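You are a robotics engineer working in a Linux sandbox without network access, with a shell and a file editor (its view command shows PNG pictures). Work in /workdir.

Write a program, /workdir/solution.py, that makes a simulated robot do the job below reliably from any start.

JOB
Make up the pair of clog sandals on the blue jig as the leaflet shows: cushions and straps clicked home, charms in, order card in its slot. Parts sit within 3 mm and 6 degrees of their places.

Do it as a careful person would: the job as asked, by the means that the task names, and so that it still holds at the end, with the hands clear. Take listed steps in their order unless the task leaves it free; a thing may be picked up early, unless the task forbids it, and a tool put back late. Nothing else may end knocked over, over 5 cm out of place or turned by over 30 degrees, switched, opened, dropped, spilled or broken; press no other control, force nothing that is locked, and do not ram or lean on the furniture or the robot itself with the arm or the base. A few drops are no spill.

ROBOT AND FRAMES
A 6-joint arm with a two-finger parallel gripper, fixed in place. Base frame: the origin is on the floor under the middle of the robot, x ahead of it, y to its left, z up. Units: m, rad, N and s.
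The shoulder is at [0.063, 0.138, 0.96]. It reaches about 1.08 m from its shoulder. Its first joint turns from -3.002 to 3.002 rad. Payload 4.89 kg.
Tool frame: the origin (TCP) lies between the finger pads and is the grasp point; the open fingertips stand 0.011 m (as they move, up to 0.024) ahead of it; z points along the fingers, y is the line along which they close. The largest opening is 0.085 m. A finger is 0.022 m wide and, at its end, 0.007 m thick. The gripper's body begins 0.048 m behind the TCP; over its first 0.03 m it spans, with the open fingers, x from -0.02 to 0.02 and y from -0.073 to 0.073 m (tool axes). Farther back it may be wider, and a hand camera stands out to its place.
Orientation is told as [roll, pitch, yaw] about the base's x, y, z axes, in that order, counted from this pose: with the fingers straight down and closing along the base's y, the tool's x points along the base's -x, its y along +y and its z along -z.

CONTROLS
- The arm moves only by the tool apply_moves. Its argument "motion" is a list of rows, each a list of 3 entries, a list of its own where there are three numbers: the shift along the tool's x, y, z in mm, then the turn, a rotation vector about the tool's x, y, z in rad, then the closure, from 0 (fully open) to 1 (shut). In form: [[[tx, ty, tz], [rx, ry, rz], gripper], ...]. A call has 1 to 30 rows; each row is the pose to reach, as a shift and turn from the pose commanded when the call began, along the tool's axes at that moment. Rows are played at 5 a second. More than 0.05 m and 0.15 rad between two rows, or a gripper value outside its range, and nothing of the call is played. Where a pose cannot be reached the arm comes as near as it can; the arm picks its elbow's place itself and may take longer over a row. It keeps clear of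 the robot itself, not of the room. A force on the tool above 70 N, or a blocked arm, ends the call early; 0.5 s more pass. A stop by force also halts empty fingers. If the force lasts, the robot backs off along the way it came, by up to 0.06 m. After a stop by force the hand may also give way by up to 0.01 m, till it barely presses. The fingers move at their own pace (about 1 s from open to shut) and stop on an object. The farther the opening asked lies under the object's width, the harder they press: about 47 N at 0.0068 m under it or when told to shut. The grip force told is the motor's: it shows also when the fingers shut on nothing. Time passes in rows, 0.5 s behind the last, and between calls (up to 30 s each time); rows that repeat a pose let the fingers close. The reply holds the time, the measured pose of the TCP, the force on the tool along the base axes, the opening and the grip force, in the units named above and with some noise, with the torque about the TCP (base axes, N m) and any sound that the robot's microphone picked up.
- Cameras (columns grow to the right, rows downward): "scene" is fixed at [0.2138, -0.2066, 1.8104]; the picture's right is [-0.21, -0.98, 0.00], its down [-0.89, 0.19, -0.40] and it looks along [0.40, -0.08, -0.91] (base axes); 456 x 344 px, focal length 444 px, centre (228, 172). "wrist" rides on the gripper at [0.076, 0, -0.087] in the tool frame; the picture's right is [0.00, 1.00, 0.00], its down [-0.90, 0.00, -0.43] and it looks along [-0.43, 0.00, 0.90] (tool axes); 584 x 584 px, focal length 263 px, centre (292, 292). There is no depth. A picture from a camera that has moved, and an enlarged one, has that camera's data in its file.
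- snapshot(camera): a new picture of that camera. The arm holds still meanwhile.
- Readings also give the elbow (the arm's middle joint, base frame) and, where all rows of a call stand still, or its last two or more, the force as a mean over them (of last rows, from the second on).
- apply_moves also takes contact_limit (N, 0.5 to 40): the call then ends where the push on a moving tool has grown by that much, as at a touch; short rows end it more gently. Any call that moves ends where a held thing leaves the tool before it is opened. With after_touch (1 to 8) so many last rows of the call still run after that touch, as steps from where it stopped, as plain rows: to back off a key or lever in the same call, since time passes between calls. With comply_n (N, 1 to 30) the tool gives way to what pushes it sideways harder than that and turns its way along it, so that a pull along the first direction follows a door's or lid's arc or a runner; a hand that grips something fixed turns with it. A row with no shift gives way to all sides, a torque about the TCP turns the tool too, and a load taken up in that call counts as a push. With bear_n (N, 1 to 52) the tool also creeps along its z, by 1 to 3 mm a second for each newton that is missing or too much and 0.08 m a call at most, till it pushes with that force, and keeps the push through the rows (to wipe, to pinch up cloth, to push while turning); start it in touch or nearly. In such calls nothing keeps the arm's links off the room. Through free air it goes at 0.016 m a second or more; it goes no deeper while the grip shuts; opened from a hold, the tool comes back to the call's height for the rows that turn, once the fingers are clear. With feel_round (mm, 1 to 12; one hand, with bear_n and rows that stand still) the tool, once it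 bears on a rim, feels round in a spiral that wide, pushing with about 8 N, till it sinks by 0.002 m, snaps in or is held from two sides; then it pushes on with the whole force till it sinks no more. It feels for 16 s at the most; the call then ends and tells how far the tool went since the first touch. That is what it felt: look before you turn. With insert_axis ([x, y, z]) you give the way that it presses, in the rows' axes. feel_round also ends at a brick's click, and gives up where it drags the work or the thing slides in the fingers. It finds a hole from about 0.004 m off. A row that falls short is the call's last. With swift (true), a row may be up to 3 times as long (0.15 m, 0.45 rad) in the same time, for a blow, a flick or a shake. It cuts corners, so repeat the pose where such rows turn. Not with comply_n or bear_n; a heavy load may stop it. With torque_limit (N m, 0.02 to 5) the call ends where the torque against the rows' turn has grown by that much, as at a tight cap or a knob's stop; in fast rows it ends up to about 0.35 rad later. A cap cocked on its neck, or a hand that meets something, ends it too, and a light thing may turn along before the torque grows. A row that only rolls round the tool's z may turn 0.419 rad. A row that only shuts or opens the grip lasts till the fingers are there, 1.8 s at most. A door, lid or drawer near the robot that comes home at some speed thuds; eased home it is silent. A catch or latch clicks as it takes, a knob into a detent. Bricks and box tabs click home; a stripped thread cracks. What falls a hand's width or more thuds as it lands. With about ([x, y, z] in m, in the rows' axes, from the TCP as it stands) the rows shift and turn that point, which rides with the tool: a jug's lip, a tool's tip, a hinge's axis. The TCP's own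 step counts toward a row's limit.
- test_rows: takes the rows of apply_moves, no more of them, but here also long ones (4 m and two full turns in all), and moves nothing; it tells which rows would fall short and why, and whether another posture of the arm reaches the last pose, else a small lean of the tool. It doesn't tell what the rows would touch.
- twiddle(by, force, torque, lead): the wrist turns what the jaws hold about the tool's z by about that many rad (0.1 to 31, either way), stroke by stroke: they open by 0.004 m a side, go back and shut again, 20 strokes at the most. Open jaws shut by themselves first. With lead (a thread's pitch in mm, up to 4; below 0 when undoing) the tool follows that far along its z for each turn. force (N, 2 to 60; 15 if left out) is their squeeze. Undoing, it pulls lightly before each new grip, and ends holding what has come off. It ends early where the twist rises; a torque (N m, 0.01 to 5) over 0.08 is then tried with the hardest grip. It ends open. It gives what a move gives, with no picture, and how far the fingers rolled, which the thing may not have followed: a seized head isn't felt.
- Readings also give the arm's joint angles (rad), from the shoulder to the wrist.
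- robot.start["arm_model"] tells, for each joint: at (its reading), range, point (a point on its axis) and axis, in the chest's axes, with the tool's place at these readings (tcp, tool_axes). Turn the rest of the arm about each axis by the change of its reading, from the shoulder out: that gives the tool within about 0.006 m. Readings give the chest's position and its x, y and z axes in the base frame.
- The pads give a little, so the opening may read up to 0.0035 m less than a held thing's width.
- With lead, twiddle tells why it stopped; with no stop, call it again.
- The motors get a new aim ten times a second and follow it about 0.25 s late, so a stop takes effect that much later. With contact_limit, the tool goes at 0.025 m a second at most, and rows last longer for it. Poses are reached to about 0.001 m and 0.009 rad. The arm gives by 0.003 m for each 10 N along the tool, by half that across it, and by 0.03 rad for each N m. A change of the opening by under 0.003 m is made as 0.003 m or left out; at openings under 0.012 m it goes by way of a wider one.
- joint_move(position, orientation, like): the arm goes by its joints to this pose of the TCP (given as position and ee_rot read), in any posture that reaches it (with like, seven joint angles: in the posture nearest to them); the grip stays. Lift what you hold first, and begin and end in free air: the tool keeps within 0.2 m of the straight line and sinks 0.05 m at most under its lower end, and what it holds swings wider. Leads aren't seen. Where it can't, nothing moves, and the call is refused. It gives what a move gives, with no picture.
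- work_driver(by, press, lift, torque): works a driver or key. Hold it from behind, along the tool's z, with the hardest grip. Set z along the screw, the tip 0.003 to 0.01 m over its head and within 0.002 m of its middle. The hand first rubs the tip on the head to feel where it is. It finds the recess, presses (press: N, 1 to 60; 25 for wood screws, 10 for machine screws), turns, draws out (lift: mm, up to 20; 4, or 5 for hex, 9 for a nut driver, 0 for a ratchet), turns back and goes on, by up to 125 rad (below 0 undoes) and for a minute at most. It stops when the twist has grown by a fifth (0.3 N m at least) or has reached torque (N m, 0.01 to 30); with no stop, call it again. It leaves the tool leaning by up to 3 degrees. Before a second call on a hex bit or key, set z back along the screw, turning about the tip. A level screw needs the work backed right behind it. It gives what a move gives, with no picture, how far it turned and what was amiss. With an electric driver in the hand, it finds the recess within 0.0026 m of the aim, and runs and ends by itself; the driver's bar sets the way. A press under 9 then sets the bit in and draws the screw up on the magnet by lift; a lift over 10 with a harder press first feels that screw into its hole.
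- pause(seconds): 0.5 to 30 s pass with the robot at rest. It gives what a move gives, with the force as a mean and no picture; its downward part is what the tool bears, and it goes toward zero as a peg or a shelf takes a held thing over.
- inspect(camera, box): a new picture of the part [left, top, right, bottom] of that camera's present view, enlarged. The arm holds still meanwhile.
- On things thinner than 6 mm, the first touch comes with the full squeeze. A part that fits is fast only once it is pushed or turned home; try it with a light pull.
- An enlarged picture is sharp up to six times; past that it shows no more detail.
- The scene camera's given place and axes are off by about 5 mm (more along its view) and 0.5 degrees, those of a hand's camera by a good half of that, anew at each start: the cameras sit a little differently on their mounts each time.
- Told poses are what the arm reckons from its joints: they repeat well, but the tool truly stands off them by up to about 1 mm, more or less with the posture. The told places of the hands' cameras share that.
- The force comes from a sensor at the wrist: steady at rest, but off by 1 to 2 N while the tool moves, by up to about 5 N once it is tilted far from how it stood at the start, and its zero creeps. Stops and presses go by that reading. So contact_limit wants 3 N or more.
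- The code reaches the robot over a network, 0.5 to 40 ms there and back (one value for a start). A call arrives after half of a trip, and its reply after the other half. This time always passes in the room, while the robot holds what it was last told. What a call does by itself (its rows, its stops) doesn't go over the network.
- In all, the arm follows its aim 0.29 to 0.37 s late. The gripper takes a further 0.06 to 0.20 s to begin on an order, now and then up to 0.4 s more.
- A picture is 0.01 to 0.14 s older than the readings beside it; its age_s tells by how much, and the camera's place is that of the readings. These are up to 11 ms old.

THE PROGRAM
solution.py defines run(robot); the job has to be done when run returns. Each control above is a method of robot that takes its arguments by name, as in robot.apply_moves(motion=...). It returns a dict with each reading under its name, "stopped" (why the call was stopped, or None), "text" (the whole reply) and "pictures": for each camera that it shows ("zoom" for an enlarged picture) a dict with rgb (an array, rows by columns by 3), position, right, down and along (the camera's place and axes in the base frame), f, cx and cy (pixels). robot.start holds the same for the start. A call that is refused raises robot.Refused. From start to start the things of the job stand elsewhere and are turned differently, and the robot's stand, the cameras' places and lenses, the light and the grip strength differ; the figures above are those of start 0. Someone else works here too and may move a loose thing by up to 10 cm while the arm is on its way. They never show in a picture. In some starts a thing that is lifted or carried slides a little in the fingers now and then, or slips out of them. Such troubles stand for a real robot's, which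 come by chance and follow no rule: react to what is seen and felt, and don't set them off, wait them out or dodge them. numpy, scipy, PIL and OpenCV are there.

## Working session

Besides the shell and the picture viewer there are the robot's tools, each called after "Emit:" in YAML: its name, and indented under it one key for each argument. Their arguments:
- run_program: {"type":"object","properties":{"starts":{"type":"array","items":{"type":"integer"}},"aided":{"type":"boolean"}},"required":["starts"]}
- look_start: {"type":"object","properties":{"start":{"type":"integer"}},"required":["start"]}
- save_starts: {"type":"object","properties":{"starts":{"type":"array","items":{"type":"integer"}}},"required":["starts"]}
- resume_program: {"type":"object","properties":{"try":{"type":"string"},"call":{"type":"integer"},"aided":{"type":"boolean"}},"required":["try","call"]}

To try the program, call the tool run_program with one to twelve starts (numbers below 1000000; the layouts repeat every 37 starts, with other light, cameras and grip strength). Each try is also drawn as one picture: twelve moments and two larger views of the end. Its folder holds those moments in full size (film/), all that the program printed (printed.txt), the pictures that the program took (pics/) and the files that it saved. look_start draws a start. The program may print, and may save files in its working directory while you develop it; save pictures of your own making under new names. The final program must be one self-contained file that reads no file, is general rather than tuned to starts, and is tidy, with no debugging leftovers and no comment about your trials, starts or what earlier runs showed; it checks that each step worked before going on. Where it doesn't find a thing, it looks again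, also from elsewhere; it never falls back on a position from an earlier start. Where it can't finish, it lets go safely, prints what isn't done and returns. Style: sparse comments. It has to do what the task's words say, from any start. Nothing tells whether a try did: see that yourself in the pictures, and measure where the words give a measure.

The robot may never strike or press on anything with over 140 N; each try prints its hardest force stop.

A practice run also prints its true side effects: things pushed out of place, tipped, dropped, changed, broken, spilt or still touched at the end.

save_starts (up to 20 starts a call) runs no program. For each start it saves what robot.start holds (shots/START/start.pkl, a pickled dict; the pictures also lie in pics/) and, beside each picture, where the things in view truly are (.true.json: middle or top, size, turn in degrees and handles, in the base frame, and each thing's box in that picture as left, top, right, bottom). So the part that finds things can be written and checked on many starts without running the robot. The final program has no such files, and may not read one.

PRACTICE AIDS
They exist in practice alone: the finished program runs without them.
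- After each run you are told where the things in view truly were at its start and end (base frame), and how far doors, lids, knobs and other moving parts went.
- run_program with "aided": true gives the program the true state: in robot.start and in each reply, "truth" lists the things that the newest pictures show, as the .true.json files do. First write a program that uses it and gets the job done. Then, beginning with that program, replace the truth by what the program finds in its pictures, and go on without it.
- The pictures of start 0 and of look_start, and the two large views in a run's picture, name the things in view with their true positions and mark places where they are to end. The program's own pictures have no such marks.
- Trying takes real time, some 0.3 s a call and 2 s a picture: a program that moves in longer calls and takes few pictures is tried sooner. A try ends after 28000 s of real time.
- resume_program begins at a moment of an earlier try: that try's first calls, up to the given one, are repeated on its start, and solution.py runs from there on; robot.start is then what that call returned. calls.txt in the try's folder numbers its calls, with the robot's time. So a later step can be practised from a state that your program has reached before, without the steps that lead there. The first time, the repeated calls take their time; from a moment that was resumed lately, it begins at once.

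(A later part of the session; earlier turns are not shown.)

```bash
cd /workdir/dev && cat job.py
```

```text
from bench import *
from contextlib import suppress

CHARM_TURNS = range(0, 360, 45)
STRAP_SEAT = 12.0


class Step:
    """One part to fit. Its seat is given on the part of an earlier step; it engages `entry` above the seat,
    may be let go `slack` above it, and may stand at any of the turns."""

    def __init__(self, name, kind, base, seat, entry, slack, turns=(0,), clicks=False):
        self.name, self.kind, self.base, self.seat = name, kind, base, pose(seat)
        self.entry, self.slack, self.turns, self.clicks = entry, slack, turns, clicks
        self.on_pins = base is not None and base.kind is TIP
        self.thing, self.above, self.turned = None, [], 0
        self.tries = self.nudges = self.clicks_before = 0

    def stands_on(self, other):
        return self is other or (self.base is not None and self.base.stands_on(other))

    def place(self, turned=None):
        """A sole has some play on its pins, and is set straight along the jig."""
        T = self.base.thing.T @ self.seat
        if self.kind.large:
            T = pose(T[:3, 3], self.base.base.thing.T[:3, :3])
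        return T @ spin(EZ, self.turned if turned is None else turned)


def leaflet_steps():
    jig = Step('jig', JIG_KIND, None, (0, 0, 0), 0, 0)
    jig.thing, rounds = Thing(JIG_KIND, np.eye(4)), []
    for side, word, sole_kind in ((1, 'left', LEFT_SOLE), (-1, 'right', RIGHT_SOLE)):
        tip = Step(f'{word} heel tip', TIP, jig, (POCKET_X, side * POCKET_Y, JIG_TOP), 4, 1.5)
        heel = Step(f'{word} heel', HEEL, tip, (0, 0, 8), 37, 6)
        sole = Step(f'{word} sole', sole_kind, tip, (0, 0, 0), 21, 0)
        cushion = Step(f'{word} cushion', CUSHION, sole, (0, 0, 40), 5, 1.5, (0, 180), True)
        toe, instep = (Step(f'{word} {kind.name}', kind, sole, (x, -side * y, STRAP_SEAT), 10, 4, (0, 180), True)
                       for kind, (x, y, _) in ((TOE_STRAP, TOE_SLOTS), (INSTEP_STRAP, INSTEP_SLOTS)))
        daisies = [Step(f'{word} daisy {n}', DAISY, toe, (0, y, 31.4), 8, 4, CHARM_TURNS) for n, y in ((1, 13.5), (2, -13.5))]
        stud = Step(f'{word} stud', STUD, instep, (0, 0, 41.4), 8, 4, CHARM_TURNS)
        tip.above, heel.above, sole.above = [heel], [sole], [cushion]
        rounds.append([[tip], [heel], [sole], [cushion], [toe], [instep], daisies, [stud]])
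    card = Step('order card', CARD, jig, (CARD_X, 0, 16.5), 12.5, 4)
    return [step for left, right in zip(*rounds) for step in left + right] + [card]


def misplacement(kind, A, B):
    """How far a part's middle lies from where it should, and by how many degrees it is turned."""
    turned = angle(A[:3, 2], B[:3, 2]) if kind.small else np.degrees(np.linalg.norm(offset(A, B)[3:]))
    return np.linalg.norm(apply(A, kind.middle) - apply(B, kind.middle)), turned


class Job(Bench):
    def __init__(self, robot):
        super().__init__(robot)
        self.steps = leaflet_steps()
        self.jig = self.steps[0].base
        self.held = self.source = self.focus = None
        self.dice = np.random.default_rng(0)
        STATE['job'] = self  #dbg

    def plan(self, thing, step=None):
        """A grip that takes the part to the step's seat, or else to a better place on the board."""
        kind, space = thing.kind, self.space
        seats = [step.place(turned) for turned in step.turns] if step else []
        costs, gaps = pick_costs(space, kind, thing.T)
        plan = best_place(space, kind, costs, gaps, seats, step.slack) if step else None

        def whole_cost(first):
            second = step and best_place(space, kind, *pick_costs(space, kind, first.place), seats, step.slack)
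            return first.cost + (second.cost if second else 10 + 1.5 * self.dice.random())

        for places in self.stages(kind, thing.T) if plan is None and np.isfinite(costs).any() else ():
            plan = min(filter(None, (best_place(space, kind, costs, gaps, [place], 1.0, True) for place in places)), key=whole_cost, default=None)
            if plan:
                break
        if plan:  #dbg
            log('plan', 'staged' if plan.staged else 'direct', 'cost', plan.cost, 'w', plan.width, 'gap', plan.gap, 'short', plan.short, 'slants', slant(thing.T @ plan.grip), slant(plan.place @ plan.grip), 'place', plan.place)  #dbg
        return plan

    def pick(self, thing, plan):
        hand, scene, kind = self.hand, self.scene, thing.kind
        opened = opening_for(plan.width, plan.gap)
        self.map_room()
        self.travel(backed(thing.T @ plan.grip, BACK_OFF), opened)
        view, others = scene.weigh(hand.look(thing.points(), 8)), scene.neighbours(kind, thing.T)
        T = refine(kind.shape, thing.T, [view], (2.5, 1.5, 1), np.array([0.8, 0.8, 0.3, 0.01, 0.01, 0.03]), others=others).T
        score = scene.judge(kind, T, [view], scene.fixed[2:] + others)
        keep('hover', [view], [Thing(kind, T, score)])  #dbg
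        log('hover', score, offset(thing.T, T)[:3], offset(thing.T, T)[3:] * 57.3)  #dbg
        if score < 0.4:
            raise Trouble(f'the {kind.name} has moved')
        thing.T = T
        stopped = hand.play(hand.line(T @ plan.grip, 5) + [T @ plan.grip], contact_limit=6)
        if stopped and np.linalg.norm(offset(hand.T, T @ plan.grip)[:3]) < 2:
            stopped = hand.move(pose(0.8 * EZ) @ hand.aim)
        if stopped:
            hand.arm.shunned.append(T @ plan.grip)
        else:
            hand.grip(max(plan.width - (5 if kind is CUSHION else 9), 0))
        log('gripped', hand.width, 'of', plan.width, 'force', hand.reply['grasp_force'], hand.force, stopped, offset(T @ plan.grip, hand.T)[:3])  #dbg
        if stopped or not hand.holds() or not -4 < hand.width - plan.width < 3:
            hand.grip(opened)
            hand.move(backed(hand.aim, BACK_OFF), 10)
            raise Trouble(f'the fingers did not get hold of the {kind.name}')
        self.held, self.source = Thing(kind, inv(hand.T) @ T), T
        self.held.T[1, 3] = inv(plan.grip)[1, 3]
        scene.loose.remove(thing)
        self.map_room()
        check(hand.move(pose((45 if kind is HEEL else 25) * EZ) @ hand.aim, 8))

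    def see_held(self):
        """Put right the held part's pose in the tool's frame."""
        hand, held, kind = self.hand, self.held, self.held.kind
        if not hand.holds():
            raise Trouble(f'the {kind.name} has slipped out')
        view = self.scene.weigh(hand.look(apply(hand.T, held.points()), 10))
        local, pivot, shape = view.seen_from(view.tool), (finger_reach(hand.width) - 10) * EZ, kind.shape
        if kind is CUSHION:
            across = np.abs(held.T[1, :2])
            shape = cushion_shape(1 + (hand.width / (across @ [50.4, 41.8]) - 1) * (1.2 * across - 0.2) * across.max())
        lever = np.linalg.norm(held.T[:3, 3] - pivot)

        def fit(T, shift, tilt):
            spread = np.array([shift, 0.3 + 0.02 * lever, shift, 0.02, tilt, 0.02])
            return refine(shape, T, [local], (2.5, 1.5, 1, 0.6), spread, 400)

        def gain(other):
            """A slide along the line of sight hardly shows, so it needs more proof."""
            along = abs((other.T - held.T)[:3, 3] @ unit(held.T[:3, 3] - local.T[:3, 3]))
            return other.score - 0.04 - 0.015 * min(along, 5)

        best = fit(held.T, 0.8, 0.03)
        first = best.score  #dbg
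        if best.score < 0.85:
            slid = [fit(T, 1.5, 0.05) for T in slips(shape, held.T, local, pivot)]
            best = max((other for other in slid if gain(other) > best.score), key=gain, default=best)
        log('in hand', first, best.score, offset(held.T, best.T)[:3], offset(held.T, best.T)[3:] * 57.3)  #dbg
        keep('in hand', [view], [Thing(kind, view.tool @ best.T, best.score)])  #dbg
        held.T, held.score = best.T, best.score

    def carry(self, place, height):
        """Bring the held part to that height over a place, however it has slid in the fingers."""
        hand = self.hand
        for _ in range(3):
            above = pose(height * EZ) @ place
            T = above @ inv(self.held.T)
            if not hand.arm.links(T, 1)[0]:
                raise Trouble(f'the {self.held.kind.name} is held too awkwardly')
            if np.linalg.norm(offset(hand.aim, T)[:2]) < 30 and np.linalg.norm(offset(hand.aim, T)[3:]) < 0.5:
                check(hand.move(T, 10))
            else:
                self.travel(T, load=apply(self.held.T, self.held.kind.dust))
            self.see_held()
            shift, turned = misplacement(self.held.kind, hand.T @ self.held.T, above)
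            if shift < 4 and turned < 4:
                break

    def refit(self, thing, views, hiding=(), doubt=1.0):
        """Fit a part that stands level at a known height. Returns how well it shows."""
        others = self.scene.neighbours(thing.kind, thing.T) + list(hiding)
        spread = np.array([doubt, doubt, 0.01, 1e-4, 1e-4, doubt / thing.kind.size])
        fit = refine(thing.kind.shape, thing.T, views, (2.5 * doubt, 1.5, 1, 0.6), spread, 600, others)
        log('refit', thing.kind.name, fit.score, fit.seen, offset(thing.T, fit.T)[:2], offset(thing.T, fit.T)[5] * 57.3, '->', fit.T[:2, 3], rotvec(fit.T)[2] * 57.3)  #dbg
        keep('refit', views, [Thing(thing.kind, fit.T, fit.score)])  #dbg
        if fit.score > 0.45:
            thing.T = fit.T
        return fit.score

    def trace(self, step, view):
        """Find the jig or a sole anew. If it has moved, so has all that stands on it."""
        thing, before = step.thing, step.thing.T
        moves = [spin(EZ, a) for a in range(-6, 7, 2)] if step.base else map(pose, lattice(range(-8, 9, 4), range(-8, 9, 4), [0]))
        others, spread = self.scene.neighbours(thing.kind, before), np.array([3, 3, 0.01, 1e-4, 1e-4, 0.03])
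        fits = (refine(thing.kind.shape, before @ move, [view], (4, 2.5, 1.5, 1), spread, 400, others) for move in moves)
        fit = max(fits, key=lambda fit: fit.score)
        moved = np.linalg.norm(apply(fit.T, thing.kind.shape.vertices) - thing.points(), axis=1).max()
        log('trace', step.name, fit.score, fit.seen, 'moved', moved, '->', fit.T[:2, 3], rotvec(fit.T)[2] * 57.3)  #dbg
        keep('trace', [view], [Thing(thing.kind, fit.T, fit.score)])  #dbg
        if fit.score > 0.55 and moved > 1.3:
            for other in [self.jig] + self.steps:
                if other.thing and other.stands_on(step):
                    other.thing.T = fit.T @ inv(before) @ other.thing.T
            self.scene.set_fitted(self.scene.fitted)

    def straighten(self, step):
        """Turn a sole back in line by closing the fingers on its waist."""
        hand, grips, opened = self.hand, grips_of(step.kind), FULL_OPEN - 8
        poses = pose(step.thing.T[:3, 3], self.jig.thing.T[:3, :3]) @ grips.poses
        cost = grips.costs + slant(poses) / 15 + np.abs(hand.arm.roll(poses)) / 10
        cost[self.space.clearance(poses, opened, opened) < 4] = np.inf
        if np.isfinite(cost.min()):
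            self.travel(backed(poses[cost.argmin()], BACK_OFF), opened)
            stopped = hand.move(poses[cost.argmin()], 5, contact_limit=5) or hand.grip(grips.widths[0] - 5)
            log('straightened', stopped, hand.width, hand.force)  #dbg
            hand.grip(opened)
            check(hand.move(backed(hand.aim, BACK_OFF), 10))

    def see_work(self):
        """The jig lies loose and the soles have play on it: see where they stand now, and keep the soles in line."""
        soles = [step for step in self.steps if step.kind.large and step.thing]
        for _ in range(3):
            view = self.gaze(apply(self.jig.thing.T, 20 * EZ), 175, 330, (10, 20, 0), must=130)
            for step in [self.jig] + soles:
                self.trace(step, view)
            self.map_room()
            askew = [step for step in soles if angle(step.thing.T[:3, 0], self.jig.thing.T[:3, 0]) > 1.2 and step.nudges < 3]
            if not askew:
                break
            askew[0].nudges += 1
            self.straighten(askew[0])

    def see_seat(self, step):
        if not step.kind.large:
            around = apply(step.place(), level(circle(step.kind.size / 2 + 12, n=8), step.entry * (step.kind is not HEEL)))
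            views = [self.hand.look(around)]
            if step.base.kind is JIG_KIND:
                views.append(self.hand.look(step.base.thing.points(), 5))
            self.refit(step.base.thing, views, [(step.kind.shape, views[0].tool @ self.held.T)])

    def lower(self, step, feel):
        """Bring the held part down into its seat, feeling round for it if told to. Returns whether it went in."""
        hand = self.hand
        seated = step.place() @ inv(self.held.T)
        short = max(0, 1.2 - self.space.clearance(seated[None], hand.width, opening_for(hand.width, 3), leeway=1)[0])
        if short > step.slack + 1.5:
            raise Trouble(f'the {step.kind.name} is held too awkwardly')
        near = pose((step.entry + 2.5) * EZ) @ seated
        if hand.move(pose(3 * EZ) @ near, 5, contact_limit=5) or hand.land(near, self.held.T[:3, 3]):
            return False
        rest = max(short, float(step.clicks))
        goal = pose((short - 1 if short > 1 else -4) * EZ) @ seated

        def is_in():
            log('   lowered', offset(seated, hand.T)[:3], 'short', short, hand.force, (hand.reply['stopped'] or '')[:60])  #dbg
            return hand.holds() and hand.T[2, 3] - seated[2, 3] < rest + min(2.5, (step.entry - 2 - rest) / 2)

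        for limit in (5, 6 if step.kind is CARD or step.on_pins else 12):
            hand.move(pose((goal[2, 3] - hand.aim[2, 3]) * EZ) @ hand.aim, 1 if step.kind is CARD else 2, contact_limit=limit)
            if is_in():
                return True
        if step.kind is CUSHION:
            return hand.holds()
        if feel and hand.holds():
            hand.play([hand.aim] * 3, bear_n=9, feel_round=3, insert_axis=(-hand.aim[2, :3]).tolist())
            log('   felt', hand.reply['stopped'])  #dbg
            return is_in()
        return False

    def let_go(self, back):
        hand = self.hand
        hand.grip(opening_for(hand.width, 3.5))
        self.held = None
        check(hand.move(back @ hand.aim, 10))

    def insert(self, step, plan):
        hand, kind = self.hand, step.kind
        step.turned += np.degrees(rotvec(inv(step.place()) @ plan.place)[2])
        for attempt in range(4):
            self.carry(step.place(), step.entry + (14 if attempt else 22))
            self.see_seat(step)
            if self.lower(step, attempt > 0 and not step.on_pins):
                break
            check(hand.move(pose(8 * EZ) @ hand.aim, 4))
        else:
            raise Trouble(f'the {kind.name} does not go in')
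        thing = Thing(kind, step.place())
        self.scene.loose.append(thing)
        self.let_go(pose(40 * EZ))
        self.confirm(step, thing)

    def fingertips_on(self, point):
        """Upright poses, all the way round, with the shut fingertips on that point."""
        return np.array([self.hand.arm.with_roll(point + finger_reach(0) * EZ, -EZ, roll) for roll in np.radians(range(-150, 151, 15))])

    def press(self, thing, force, spot=(0, 0)):
        """Press on a part's top with the shut fingertips, up to that force or till it clicks."""
        hand, clicks = self.hand, self.hand.clicks
        top = apply(thing.T, [*spot, thing.kind.shape.vertices[:, 2].max()])
        poses = self.fingertips_on(top + 8 * EZ)
        self.map_room(thing)
        cost = np.abs(hand.arm.roll(poses) - hand.arm.roll(hand.aim)) + 10 * np.maximum(14 - self.space.clearance(poses, 0, 0), 0)
        self.map_room()
        self.travel(pose(15 * EZ) @ poses[cost.argmin()], 0)
        check(hand.move(poses[cost.argmin()], 8))
        zero = hand.force
        hand.move(pose(-14 * EZ) @ hand.aim, 2, contact_limit=4)
        log('   touch', hand.T[2, 3] - finger_reach(0) - top[2])  #dbg
        for _ in range(16):
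            push = hand.force - zero
            if hand.clicks > clicks or push[2] > force or hand.T[2, 3] < top[2] + finger_reach(0) - 7:
                break
            # The arm yields slantwise; giving way to the sideways force keeps the jig from being dragged.
            if hand.play([pose(np.r_[0.35 * push[:2], -3]) @ hand.aim]):
                break
            log('   press', hand.T[:3, 3] - top - finger_reach(0) * EZ, hand.force - zero, hand.clicks - clicks)  #dbg
        check(hand.move(pose((35 + hand.T[2, 3] - hand.aim[2, 3]) * EZ) @ hand.aim, 8))

    def sits(self, step, thing):
        """Whether the part is seen at its place; a doubt is settled from several sides."""
        kind, place = thing.kind, step.place()
        thing.T = place
        score = self.refit(thing, [self.hand.look(thing.points(), 8)])
        shift, turned = misplacement(kind, thing.T, place)
        if score > 0.65 and shift < 1.4 + kind.large and turned < 3:
            return True
        views, others = self.close_ups(thing), self.scene.neighbours(kind, thing.T)
        fits = (refine(kind.shape, place, views, reaches, np.array([3, 3, 3, 0.1, 0.1, 0.1]), 300, self.scene.fixed[2:] + others)
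                for reaches in ((5, 3, 2, 1.2, 0.8), (2.5, 2, 1.2, 0.8)))
        fit = max(fits, key=lambda fit: fit.score)
        thing.T = fit.T
        if not kind.large:
            self.refit(step.base.thing, views, doubt=1.5)
        shift, turned = misplacement(kind, thing.T, step.place())
        keep('sits', views, [Thing(kind, fit.T, fit.score)])  #dbg
        log('sits?', fit.score, shift, turned, offset(step.place(), fit.T)[:3])  #dbg
        upright = kind.small or kind is CARD or step.clicks or angle(fit.T[:3, 2], EZ) < 2
        if fit.score > 0.55 and shift < 2.3 + (kind.large or kind is CARD) / 2 and turned < 5.5 and upright:
            thing.T = pose(np.r_[fit.T[:2, 3], place[2, 3]], tipped(fit.T[:3, :3], EZ))
            return True
        return False

    def confirm(self, step, thing):
        """See that the part sits, press it home where it needs that, and count it as fitted."""
        hand, kind, clicks = self.hand, step.kind, step.clicks_before
        self.focus = thing.middle
        if not self.sits(step, thing) and not (step.clicks and hand.clicks > clicks):
            lean = offset(step.place(), thing.T)
            if kind is CARD or np.linalg.norm(lean[:2]) > 2 or not 0 < lean[2] < step.entry - 1.5:
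                raise Trouble(f'the {kind.name} does not sit in its place')
            self.press(thing, 8)
            if not self.sits(step, thing):
                raise Trouble(f'the {kind.name} does not sit in its place')
        if step.clicks:
            ends = [(12, 0), (-12, 0)] if kind is CUSHION else [(0, 17), (0, -17)]
            for spot in [(0, 0)] + ends:
                if hand.clicks == clicks:
                    self.press(thing, 55, spot)
            if hand.clicks == clicks:
                raise Trouble(f'the {kind.name} does not click')
        self.scene.loose.remove(thing)
        step.thing = thing
        self.scene.set_fitted(self.scene.fitted + [thing])
        self.map_room()
        if kind is HEEL:
            self.refit(step.base.thing, [hand.look(step.base.thing.points(), 8)])

    def recheck(self, steps):
        """Look again at those of the fitted parts that nothing holds down; one that is out of place counts as loose again."""
        for step in steps[::-1]:
            thing = step.thing
            if thing and not step.clicks and not any(other.thing for other in step.above):
                self.gaze(thing.middle, thing.kind.size / 2 + 8, 330 if thing.kind.large else 170, (25, 35, 15))
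                if not self.sits(step, thing):
                    log('UNDONE', step.name)  #dbg
                    step.thing = None
                    self.scene.set_fitted([other for other in self.scene.fitted if other is not thing])
                    self.scene.loose.append(thing)
                    self.map_room()

    def set_down(self, place):
        hand, kind = self.hand, self.held.kind
        self.carry(place, 25)
        down = place @ inv(self.held.T)
        hand.move(pose(-3 * EZ) @ down, 2, contact_limit=3.5)
        log('set down', offset(down, hand.T)[:3])  #dbg
        thing = Thing(kind, hand.T @ self.held.T)
        self.scene.loose.append(thing)
        self.focus = thing.middle
        self.let_go(pose(25 * EZ) if abs(thing.T[2, 2]) > 0.9 else pose(-BACK_OFF * hand.aim[:3, 2]))
        self.map_room()

    def drag(self, thing):
        """Draw a part out of a corner with the shut fingertips."""
        hand, kind, ways = self.hand, thing.kind, []
        self.map_room(thing)
        points = apply(thing.T, kind.dust)
        top = np.r_[points[points[:, 2] > points[:, 2].max() - 1, :2].mean(0), points[:, 2].max()]
        poses = self.fingertips_on(top)
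        for shift in level(circle(26, n=16), 0):
            path = [pose(k * shift) for k in (0, 0.25, 0.5, 0.75, 1)]
            rise = max((height_at(self.space.heights, apply(P, points)) - points[:, 2]).max() for P in path[1:])
            room = np.min([self.space.clearance(P @ poses, 0, 0) for P in path], 0)
            if room.max() > 2:
                handy = pick_costs(self.space, kind, path[-1] @ thing.T)[0].min()
                ways.append((min(handy, 6) + max(rise - 1.5, 0) + self.dice.random(), shift, poses[room.argmax()]))
        self.map_room()
        if not ways:
            raise Trouble(f'the {kind.name} cannot be taken')
        _, shift, T = min(ways, key=lambda way: way[0])
        self.travel(pose(20 * EZ) @ T, 0)
        hand.move(pose(-5 * EZ) @ T, 2, contact_limit=3)
        log('drag', shift, 'touch', offset(T, hand.T)[:3])  #dbg
        hand.move(pose(-1.5 * EZ) @ hand.aim)
        hand.move(pose(shift) @ hand.aim, 3, contact_limit=10)
        log('   dragged', offset(T, hand.T)[:3], hand.force)  #dbg
        check(hand.move(pose(30 * EZ) @ hand.aim, 8))
        self.look_round(top)

    def clear_round(self, thing):
        """Move aside a loose part that keeps the fingers from this one."""
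        near = [other for other in self.scene.loose if other is not thing and other.kind is not CARD
                and np.linalg.norm(other.middle - thing.middle) < (other.kind.size + thing.kind.size) / 2 + 70]
        near.sort(key=lambda other: np.linalg.norm(other.points() - thing.middle, axis=1).min())
        for blockers in [[other] for other in near] + [near]:
            self.map_room(thing, *blockers)
            if blockers and self.plan(thing):
                for other in blockers:
                    self.focus = other.middle
                    self.examine(other)
                    self.map_room(other)
                    plan = self.plan(other)
                    if plan:
                        self.pick(other, plan)
                        return self.set_down(plan.place)
        self.drag(thing)

    def attempt(self, step):
        self.scene.seats = [(step.kind, step.place())]
        things = [thing for thing in self.scene.loose if thing.kind is step.kind]
        if not things:
            self.focus = None
            return self.survey(NEAR_SIDES + ELSEWHERE)
        things.sort(key=lambda thing: np.linalg.norm(thing.middle - step.place()[:3, 3]))
        for thing in things:
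            self.focus = thing.middle
            self.examine(thing)
            if self.scene.at_seat(thing.kind, thing.T) and not thing.doubted:
                thing.doubted = True
                step.turned += thing.kind.small * np.degrees(rotvec(inv(step.place()) @ thing.T)[2])
                return self.confirm(step, thing)
            self.map_room(thing)
            plan = self.plan(thing, step)
            if plan:
                self.pick(thing, plan)
                return self.set_down(plan.place) if plan.staged else self.insert(step, plan)
        self.clear_round(things[0])

    def put_back(self):
        """Set the held part down where it lay, or where else its hold allows."""
        hand, held = self.hand, self.held
        hand.move(pose(30 * EZ) @ hand.aim, 6)
        self.map_room()
        places = np.array([self.source] + [place for group in self.stages(held.kind, self.source) for place in group])
        room = self.space.clearance(places @ inv(held.T), hand.width, opening_for(hand.width, 3.5), leeway=0.5)
        self.set_down(places[np.minimum(room, -2).argmax()])

    def recover(self):
        """Empty the hand, and see afresh how things lie where the trouble was."""
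        hand = self.hand
        hand.rest(1.0)
        spot = apply(hand.T, self.held.middle) if self.held else self.focus
        if self.held and hand.holds():
            self.put_back()
        elif self.held:
            self.focus, self.held = spot, None
        hand.move(pose(25 * EZ) @ hand.aim, 10)
        if self.focus is not None:
            self.map_room()
            self.look_round(self.focus)
            self.recheck([step for step in self.steps if step.thing and np.linalg.norm((step.thing.middle - spot)[:2]) < 80])

    def undone(self):
        return [step for step in self.steps if step.thing is None]

    def assemble(self):
        troubled, checked = False, False
        while self.undone() or not checked:
            step = (self.undone() or self.steps[-1:])[0]
            if step.tries == 0:
                step.clicks_before = self.hand.clicks
            step.tries += 1
            if step.tries > 20:
                raise Trouble(f'the {step.name} could not be fitted')
            try:
                if troubled:
                    self.recover()
                    troubled = False
                elif step.thing:
                    self.see_work()
                    self.recheck(self.steps)
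                    checked = True
                else:
                    log('==', step.name, step.tries)  #dbg
                    checked = False
                    self.see_work()
                    self.attempt(step)
            except Trouble as trouble:
                log('TROUBLE', trouble)  #dbg
                troubled = True

    def withdraw(self):
        """Leave the hand empty and clear of the work."""
        hand = self.hand
        if self.held and hand.holds():
            with suppress(Trouble):
                self.put_back()
        if self.held and hand.holds():
            hand.move(pose((TABLE - hand.aim[2, 3]) * EZ) @ hand.aim, 4, contact_limit=4)
            hand.grip(opening_for(hand.width, 3.5))
        hand.move(pose(30 * EZ) @ hand.aim, 10)
        if self.space:
            self.travel(HOME, FULL_OPEN)


def run(robot):
    job = Job(robot)
    try:
        job.get_bearings()
        job.survey(NEAR_SIDES)
        job.assemble()
    except Exception as trouble:
        print('Stopped:', trouble)
        import traceback; traceback.print_exc(file=sys.stdout)  #dbg
    with suppress(Trouble):
        job.withdraw()
    names = ', '.join(step.name for step in job.undone())
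    print(f'Not done: {names}' if names else 'The sandals are made up.')
```

```bash
cd /workdir/dev && cat arm.py bench.py
```

```text
from scene import *

DOWNWARD = np.diag([-1.0, 1.0, -1.0])
MOUNT = pose([76.32, 0, -86.75], np.array([[0, 1, 0], [-0.90259, 0, -0.43051], [-0.43051, 0, 0.90259]]).T)
FULL_OPEN = 85.2
ROLL_LIMIT, SWING_LIMIT = 2.98, 1.8


class Trouble(Exception):
    """Something went wrong; the step can be begun again."""


def check(stopped):
    if stopped:
        raise Trouble(stopped)


def finger_reach(width):
    """How far the fingertips stand ahead of the TCP at that opening."""
    return np.interp(width, [0, 10, 21, 32, 42, 53, 64, 75, 85.2], [24, 24.3, 24.1, 23.6, 22.6, 20.8, 18.2, 15, 11.2])


def pads_shape(width):
    bend = np.radians(np.linspace(0, 90, 5))
    corner = np.c_[6.3 + 4.7 * np.cos(bend), 4.7 * np.sin(bend) - 4.7]
    x, z = np.r_[[(11, -37.4)], corner, corner[::-1] * [-1, 1], [(-11, -37.4)]].T
    shape = Shape()
    for side in (-1, 1):
        shape.loft([np.c_[x, np.full(len(x), side * (width / 2 + t)), z + finger_reach(width)] for t in (0, 6.55)], BLACK)
    return shape.done()


def linkage_shape(width):
    """The rest of the gripper, roughly, as far as it can hide things from the wrist camera."""
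    shape, h, tip = Shape(), width / 2, finger_reach(width)
    for s in (-1, 1):
        shape.box(-8.5, 8.5, s * (h + 6.7), s * (h + 15), tip - 45, tip - 9)
        shape.box(-14, 14, s * (h + 1.5), s * (h + 34), tip - 75, tip - 37.6)
        shape.loft([level(rectangle(-20.5, 20.5, s * y - 8.5, s * y + 8.5), z) for y, z in ((13, -80), (h + 8, tip - 38))])
    return shape.box(-32, 32, -40, 40, -84, -64).done()


def picture_pose(picture):
    axes = np.array([picture['right'], picture['down'], picture['along']], float).T
    return pose(np.array(picture['position']) * 1000, Rotation.from_matrix(axes).as_matrix())


class Kinematics:
    """The arm in its elbow-up posture. All functions take poses in the work frame, one or many."""

    UPPER, FORE, SIDE, WRIST, HAND = 425.0, 392.0, 134.0, 100.0, 242.0

    def __init__(self, start):
        self.shoulder = (np.array(start['chest position']) + start['arm_model']['point'][0]) * 1000
        self.left, self.shunned = EY, []

    def frame(self, tcp, z):
        centre = tcp - self.HAND * z
        d = centre - self.shoulder
        span = np.maximum(np.hypot(d[..., 0], d[..., 1]), self.SIDE + 1)
        swing = np.arctan2(d[..., 1], d[..., 0]) - np.arcsin(self.SIDE / span)
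        left = np.stack([-np.sin(swing), np.cos(swing), 0 * swing], -1)
        return centre, left, unit(np.cross(left, z))

    def roll(self, T):
        back = self.frame(T[..., :3, 3], T[..., :3, 2])[2]
        return np.arctan2(-(back * T[..., :3, 1]).sum(-1), (back * T[..., :3, 0]).sum(-1))

    def with_roll(self, tcp, z, roll):
        z = unit(z)
        x = turn(z * roll) @ self.frame(tcp, z)[2]
        return pose(tcp, np.c_[x, np.cross(z, x), z])

    def links(self, T, leeway=0.0):
        """Whether the pose is in reach, and points along the wrist and forearm. Leeway 1 uses up half the margins."""
        z = T[..., :3, 2]
        centre, left, back = self.frame(T[..., :3, 3], z)
        knuckle = centre + self.WRIST * back
        wrist = knuckle - self.SIDE * left
        span = np.linalg.norm(wrist - self.shoulder, axis=-1, keepdims=True)
        ahead = (wrist - self.shoulder) / span
        along = (span ** 2 + self.UPPER ** 2 - self.FORE ** 2) / (2 * span)
        elbow = self.shoulder + ahead * along + np.cross(ahead, left) * np.sqrt(np.maximum(self.UPPER ** 2 - along ** 2, 0))
        ok = (span[..., 0] < self.UPPER + self.FORE - 6 + 3 * leeway) & (span[..., 0] > 260 - 10 * leeway)
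        ok &= (np.abs(self.roll(T)) < ROLL_LIMIT + 0.035 * leeway) & (np.abs((left * z).sum(-1)) < 0.93 + 0.02 * leeway)
        ok &= left @ self.left > np.cos(SWING_LIMIT + 0.025 * leeway)
        for P in self.shunned if not leeway else ():
            ok &= (np.linalg.norm(T[..., :3, 3] - P[:3, 3], axis=-1) > 40) | ((T[..., :3, :3] * P[:3, :3]).sum((-1, -2)) < 2.9)
        chain = [centre + 85 * z, centre, knuckle, wrist, wrist + 0.4 * (elbow - wrist)]
        return ok, np.stack([a + k * (b - a) for a, b in zip(chain, chain[1:]) for k in (0, 1 / 3, 2 / 3)] + chain[-1:], -2)


class Hand:
    """Moves the tool and takes pictures. Poses are in millimetres, in the work frame."""

    def __init__(self, robot):
        self.robot, self.arm = robot, Kinematics(robot.start)
        self.base, self.mount, self.told_error = np.eye(4), MOUNT, np.zeros(6)
        self.asked, self.clicks = FULL_OPEN, 0
        self.read(robot.start)
        self.aim = self.T

    def set_frame(self, T):
        """Make T, given in the present work frame, the new work frame."""
        self.base, self.T, self.aim = (inv(T) @ A for A in (self.base, self.T, self.aim))
        self.arm.shoulder, self.arm.left = apply(inv(T), self.arm.shoulder), self.arm.left @ T[:3, :3]
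        self.told_error = (self.told_error.reshape(2, 3) @ T[:3, :3]).ravel()

    def read(self, reply):
        self.reply = reply
        R = Rotation.from_euler('xyz', reply['ee_rot']).as_matrix() @ DOWNWARD
        self.T = self.base @ pose(np.array(reply['position']) * 1000, R)
        self.force = self.base[:3, :3] @ reply.get('mean force', reply['ft_force'])
        self.width = reply['grip_width'] * 1000
        return self.listen(reply)

    def listen(self, reply):
        sounds = reply.get('text', '').partition('heard:')[2]
        self.clicks += 'snap' in sounds or 'click' in sounds
        return reply

    def play(self, poses, width=None, **options):
        """Run through the poses. Returns why the robot stopped early, or None."""
        self.asked = self.asked if width is None else width
        closure = float(np.clip(1 - self.asked / FULL_OPEN, 0, 1))
        for i in range(0, len(poses), 30):
            chunk, back = poses[i:i + 30], inv(self.aim)
            rows = [[(back @ T)[:3, 3].tolist(), rotvec(back @ T).tolist(), closure] for T in chunk]
            try:
                reply = self.read(self.robot.apply_moves(motion=rows, **options))
            except self.robot.Refused as refusal:
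                raise Trouble(f'a move was refused: {refusal}')
            short = np.linalg.norm(offset(self.T, chunk[-1]) * [1, 1, 1, 200, 200, 200]) > (3 if 'out of reach' in reply['text'] else 30)
            amiss = 'the arm touched something' if 'leant on' in reply['text'] else 'the arm fell short' if short else None
            if amiss and not reply['stopped']:
                self.arm.shunned.append(poses[-1])
            if reply['stopped'] or amiss or 'bear_n' in options:
                self.aim = self.T
                return reply['stopped'] or amiss
            self.aim = chunk[-1]
        return None

    def line(self, T, step=35.0, start=None):
        start = self.aim if start is None else start
        change = offset(start, T)
        n = int(max(1, np.ceil(np.linalg.norm(change[:3]) / step), np.ceil(np.linalg.norm(change[3:]) / 0.12)))
        return [nudge(start, change * (i + 1) / n) for i in range(n)]

    def sweep(self, A, B, step=40.0):
        """Poses from A to B that keep the last joint within its range."""
        roll_a, roll_b = self.arm.roll(A), self.arm.roll(B)
        turned = abs(roll_b - roll_a) + np.radians(angle(A[:3, 2], B[:3, 2]))
        n = int(max(1, np.ceil(np.linalg.norm(B[:3, 3] - A[:3, 3]) / step), np.ceil(turned / 0.13)))
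        while n < 200:
            path = [self.arm.with_roll(*(a + (b - a) * i / n for a, b in ((A[:3, 3], B[:3, 3]), (A[:3, 2], B[:3, 2]), (roll_a, roll_b))))
                    for i in range(n + 1)]
            if all(np.linalg.norm(offset(P, Q)[3:]) < 0.145 for P, Q in zip(path, path[1:])):
                return path[1:]
            n += 1 + n // 8
        raise Trouble('the wrist cannot turn that way')

    def land(self, T, point):
        """Bring a point of the tool's frame to just where it is at T.
        Small corrections drown in the joints' play, so each is made by a hop that moves them all."""
        out = unit((T[:3, 3] - self.arm.shoulder) * [1, 1, 0])
        aside = out + np.cross(EZ, out) + EZ
        hop = nudge(T, np.r_[3 * aside + EZ, 0.012 * aside])
        for attempt in range(5):
            stopped = self.play([hop, hop, T, T])
            miss, twist = apply(self.T, point) - apply(T, point), offset(T, self.T)[3:]
            if stopped or (np.linalg.norm(miss[:2]) < 0.3 + 0.05 * attempt and np.linalg.norm(twist) < 0.009):
                break
            self.aim = nudge(self.aim, 0.6 * offset(T, self.T))
        log('   landed', attempt, miss, twist * 57.3)  #dbg
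        return stopped

    def move(self, T, step=35.0, **options):
        return self.play(self.line(T, step), **options)

    def grip(self, width):
        return self.play([self.aim] * 2, width)

    def rest(self, seconds=0.5):
        return self.read(self.robot.pause(seconds=seconds))

    def holds(self):
        return self.width > self.asked + 0.9

    def look(self, points=None, margin=0.0):
        """A wrist picture, enlarged to the given points with that margin in millimetres."""
        if points is None:
            picture = self.listen(self.robot.snapshot(camera='wrist'))['pictures']['wrist']
        else:
            first = self.robot.start['pictures']['wrist']
            size = first['rgb'].shape[0]
            q = apply(inv(self.T @ self.mount), np.reshape(points, (-1, 3)))
            depth = np.maximum(q[:, 2:], 20)
            pixels, pad = q[:, :2] / depth * first['f'] + [first['cx'], first['cy']], margin * first['f'] / depth
            low, high = np.clip((pixels - pad).min(0), 0, size), np.clip((pixels + pad).max(0), 0, size)
            side = int(np.clip((high - low).max(), size / 6 + 1, size))
            left, top = np.clip((low + high - side) / 2, 0, size - side).astype(int).tolist()
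            picture = self.listen(self.robot.inspect(camera='wrist', box=[left, top, left + side, top + side]))['pictures']['zoom']
        told = self.base @ picture_pose(picture) @ inv(MOUNT)
        tool = nudge(told, -self.told_error)
        view = View(picture, tool @ self.mount)
        view.tool, view.told_error = tool, offset(self.T, told)
        view.width = self.width  #dbg
        view.blockers = [(pads_shape(self.width), tool), (linkage_shape(self.width), tool)]
        return view
from survey import *

HOME = pose([0, 0, 260], DOWNWARD)
NEAR_SIDES = [(x, side * y) for side in (1, -1) for x, y in ((-90, 240), (-90, 410), (120, 410), (120, 240))[::side]]
ELSEWHERE = [(100, 0), (-110, 0), (-80, -560), (150, -560), (300, -360), (300, 360)]


class Bench:
    """Gets about over the bench and keeps track of what lies on it."""

    def __init__(self, robot):
        self.hand, self.scene, self.space = Hand(robot), Scene(), None

    def map_room(self, *without):
        self.space = Space(self.scene, self.hand.arm, [thing for thing in self.scene.loose if thing not in without])

    def raised(self, T, height):
        T = pose(np.r_[T[:2, 3], max(T[2, 3], height)], T[:3, :3])
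        inward = unit((self.hand.arm.shoulder - T[:3, 3]) * [1, 1, 0])
        for _ in range(15):
            if self.hand.arm.links(T, 0.8)[0]:
                break
            T = pose(8 * inward) @ T
        return T

    def route(self, A, B, widths, load):
        hand = self.hand
        for height in range(60, 421, 20):
            up, over = self.raised(A, height), self.raised(B, height)
            middle = hand.sweep(up, over)
            if self.space.path_clear([up] + middle, widths, load, 8):
                rise = hand.line(up, start=A) if np.linalg.norm(offset(A, up)) > 1 else []
                fall = hand.line(B, start=over) if np.linalg.norm(offset(B, over)) > 1 else []
                return rise + middle + fall
        return None

    def travel(self, T, width=None, load=None):
        """Go to T through free air."""
        hand = self.hand
        widths = (hand.width, hand.width if width is None else width)
        path = self.route(hand.aim, T, widths, load)
        if path is None:
            home = hand.arm.with_roll(HOME[:3, 3], -EZ, hand.arm.roll(hand.aim) / 2 + hand.arm.roll(T) / 2)
            legs = self.route(hand.aim, home, widths, load), self.route(home, T, widths, load)
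            if None in legs:
                raise Trouble('there is no free way')
            path = legs[0] + legs[1]
        check(hand.play(path + [T], width))
        hand.aim = hand.T

    def gaze(self, point, radius, distance, slants, earlier=(), must=None, hidden_by=None):
        """A picture of that spot from a free place, as far round as may be from the earlier ones."""
        hand, poses, sights = self.hand, [], []
        for off in np.radians(slants):
            for around in np.radians(np.arange(0, 360, 30) if off else [0]):
                axis = turn(EZ * around) @ EY
                sight = turn(axis * off) @ -EZ
                for share in (0.35, 0.7, 1.0) if off else (0,):
                    for yaw in np.radians(np.arange(0, 360, 30)):
                        R = turn(axis * off * share) @ turn(EZ * yaw) @ DOWNWARD
                        poses.append(pose(point - distance * sight - R @ hand.mount[:3, 3], R))
                        sights.append((*sight, off))
        poses, sights = np.array(poses), np.array(sights)
        q = np.einsum('ni,nij->nj', sights[:, :3], (poses @ hand.mount)[:, :3, :3])
        across, down = np.degrees(np.arctan2(q[:, 0], q[:, 2])), np.degrees(np.arctan2(q[:, 1], q[:, 2]))
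        half = np.degrees(np.arctan((must or radius) / distance))
        cost = np.abs(down + 17) / 40 + np.abs(across) / 40 + np.abs(sights[:, 3] - np.radians(slants[0])) * 5
        cost += 0.5 * np.max([down + half - 8, half - down - 47, np.abs(across) + half - 47, 0 * down], 0)
        cost += np.abs(hand.arm.roll(poses) - hand.arm.roll(hand.aim)) / 3
        cost += np.linalg.norm(poses[:, :3, 3] - hand.aim[:3, 3], axis=1) / 600
        for view in earlier:
            apart = np.degrees(np.arccos(np.clip(sights[:, :3] @ unit(point - view.T[:3, 3]), -1, 1)))
            cost += np.maximum(65 - apart, 0) / 12
        if hidden_by is not None:
            rays = point - sights[:, None, :3] * np.arange(3, 120, 3)[:, None]
            cost += 3 * (rays[..., 2] < height_at(hidden_by, rays)).any(1)
        cost[self.space.clearance(poses, 0, FULL_OPEN, 20) <= 20] = np.inf
        if np.isinf(cost.min()):
            raise Trouble('there is no place to look from')
        self.travel(poses[cost.argmin()], FULL_OPEN)
        return self.scene.weigh(hand.look(point + np.r_[level(circle(radius, n=8), 0), [EZ * min(radius, 45)]], 3))

    def get_bearings(self):
        """Find the jig, the camera's true mount and the leaflet; the jig gives the work frame."""
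        hand, scene = self.hand, self.scene
        for enough in (0.85, 0.8, 0.7):
            jig = find_jig(hand)
            if jig is not None:
                hand.set_frame(jig)
                jig, quality = calibrate(hand)
                hand.set_frame(jig)
                log('jig', inv(hand.base), quality, 'mount', inv(MOUNT) @ hand.mount)  #dbg
                if quality > enough:
                    break
        else:
            raise Trouble('the jig was not found')
        for y in (0, 60, -60):
            T = pose([0, y, 300], turn(-EY * 0.8) @ DOWNWARD)
            check(hand.play(hand.sweep(hand.aim, T) + [T]))
            leaflet = find_leaflet(hand.look())
            if leaflet is not None:
                scene.fix(LEAFLET, leaflet)
                break
        else:
            raise Trouble('the leaflet was not found')
        T = pose([76, 0, 290], DOWNWARD)
        check(hand.play(hand.sweep(hand.aim, T) + [T]))
        scene.learn_light([hand.look()])
        self.map_room()

    def survey(self, spots):
        views = [self.gaze(np.array([x, y, 0.0]), 200, 390, (0, 10, 20, 30, 40), must=150) for x, y in spots]
        self.scene.review(views)
        self.map_room()
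        keep('survey', views, self.scene.loose)  #dbg
        log('missing', [(k.name, self.scene.missing(k)) for k in KINDS if self.scene.missing(k)], 'least', min([(round(t.score, 2), t.kind.name) for t in self.scene.loose] or [0]))  #dbg

    def look_round(self, point, radius=140):
        views = []
        for _ in range(2):
            views.append(self.gaze(np.r_[point[:2], 0], radius + 40, 2.7 * radius, (15, 25, 35), views, radius))
        self.scene.review(views)
        self.map_room()
        keep('round', views, self.scene.loose)  #dbg
        log('missing', [(k.name, self.scene.missing(k)) for k in KINDS if self.scene.missing(k)])  #dbg

    def close_ups(self, thing):
        kind, views = thing.kind, []
        self.map_room(thing)
        hidden_by = self.space.heights
        self.map_room()
        distance, slants = (330, (20, 30, 40)) if kind.large else (165, (45, 35, 25, 12)) if kind.small else (195, (33, 43, 23, 10))
        for _ in range(3 if kind.small else 2):
            radius = kind.size / 2 + (15 if kind.large else 28)
            views.append(self.gaze(thing.middle, radius, distance, slants, views, kind.size / 2, hidden_by))
        return views

    def examine(self, thing):
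        """Look closely at a loose part and put its pose right."""
        scene, kind = self.scene, thing.kind
        views = self.close_ups(thing)
        scene.loose.remove(thing)
        found = scene.settle(kind, thing.T, views)
        if kind.small or found.score < SURE:
            for view in views[:2]:
                other = scene.identify(kind, view, view.project(thing.middle), 8 * view.scale(thing.middle), views)
                found = max(found, other, key=lambda t: t.score)
        if not kind.small and found.score < SURE - 0.05:
            found = max(found, scene.tumbled(kind, thing.middle, views), key=lambda t: t.score)
        keep('examine', views, [found])  #dbg
        log('examined', kind.name, found.score, found.T, 'tilt', angle(found.T[:3, 2], EZ), 'moved', found.middle - thing.middle)  #dbg
        if found.score < 0.5:
            scene.phantoms.append(thing)
            raise Trouble(f'the {kind.name} is not where it was seen')
        thing.T, thing.score = found.T, found.score
        scene.loose.append(thing)

    def free_spots(self, kind):
        """Up to three roomy places on the board, the nearer the better."""
        heights, shoulder, spots = self.space.heights, self.hand.arm.shoulder, []
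        flat = cv2.distanceTransform(np.uint8(np.abs(heights) < 0.5), cv2.DIST_L2, 3)
        free = cv2.distanceTransform(np.uint8(heights < 0.5), cv2.DIST_L2, 3)
        x, y = np.indices(heights.shape) + MAP_CORNER[:, None, None]
        score = np.minimum(np.minimum(free, 75), flat + 67 - kind.size / 2) - 0.03 * np.hypot(x - shoulder[0], y - shoulder[1])
        score[flat < min(kind.size / 2, 60) + 5] = -np.inf
        while len(spots) < 3 and np.isfinite(score.max()):
            i = np.unravel_index(score.argmax(), score.shape)
            spots.append(np.array([x[i], y[i], 0]))
            score[np.hypot(x - x[i], y - y[i]) < 90] = -np.inf
        return spots

    def stages(self, kind, T):
        """Ways to set a part down on the board, grouped by stance, the handiest stance first."""
        tilt, spots = angle(T[:3, 2], EZ), self.free_spots(kind)
        if kind.small:
            ups = np.array(charm_ups(45, 82, tilt)[:3 if tilt > 120 else 2 if tilt > 60 else 1])
            ups = ups @ turn(EZ * np.arctan2(T[2, 1], T[2, 0])).T
        else:
            ups = [EZ] + [EX, -EX] * int(tilt > 150) + [R[2] for R in kind.stances(T[:3, :3]) if R[2, 2] < 0.9]
        for up in ups:
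            places = []
            for spot in spots:
                for yaw in range(0, 360, 30):
                    R = turn(EZ * np.radians(yaw)) @ tipped(np.eye(3), up)
                    place = self.scene.rest(kind, pose(spot - R @ kind.middle, R))
                    if np.abs(height_at(self.space.roomy, apply(place, kind.dust))).max() < 0.5:
                        places.append(place)
            yield places
```

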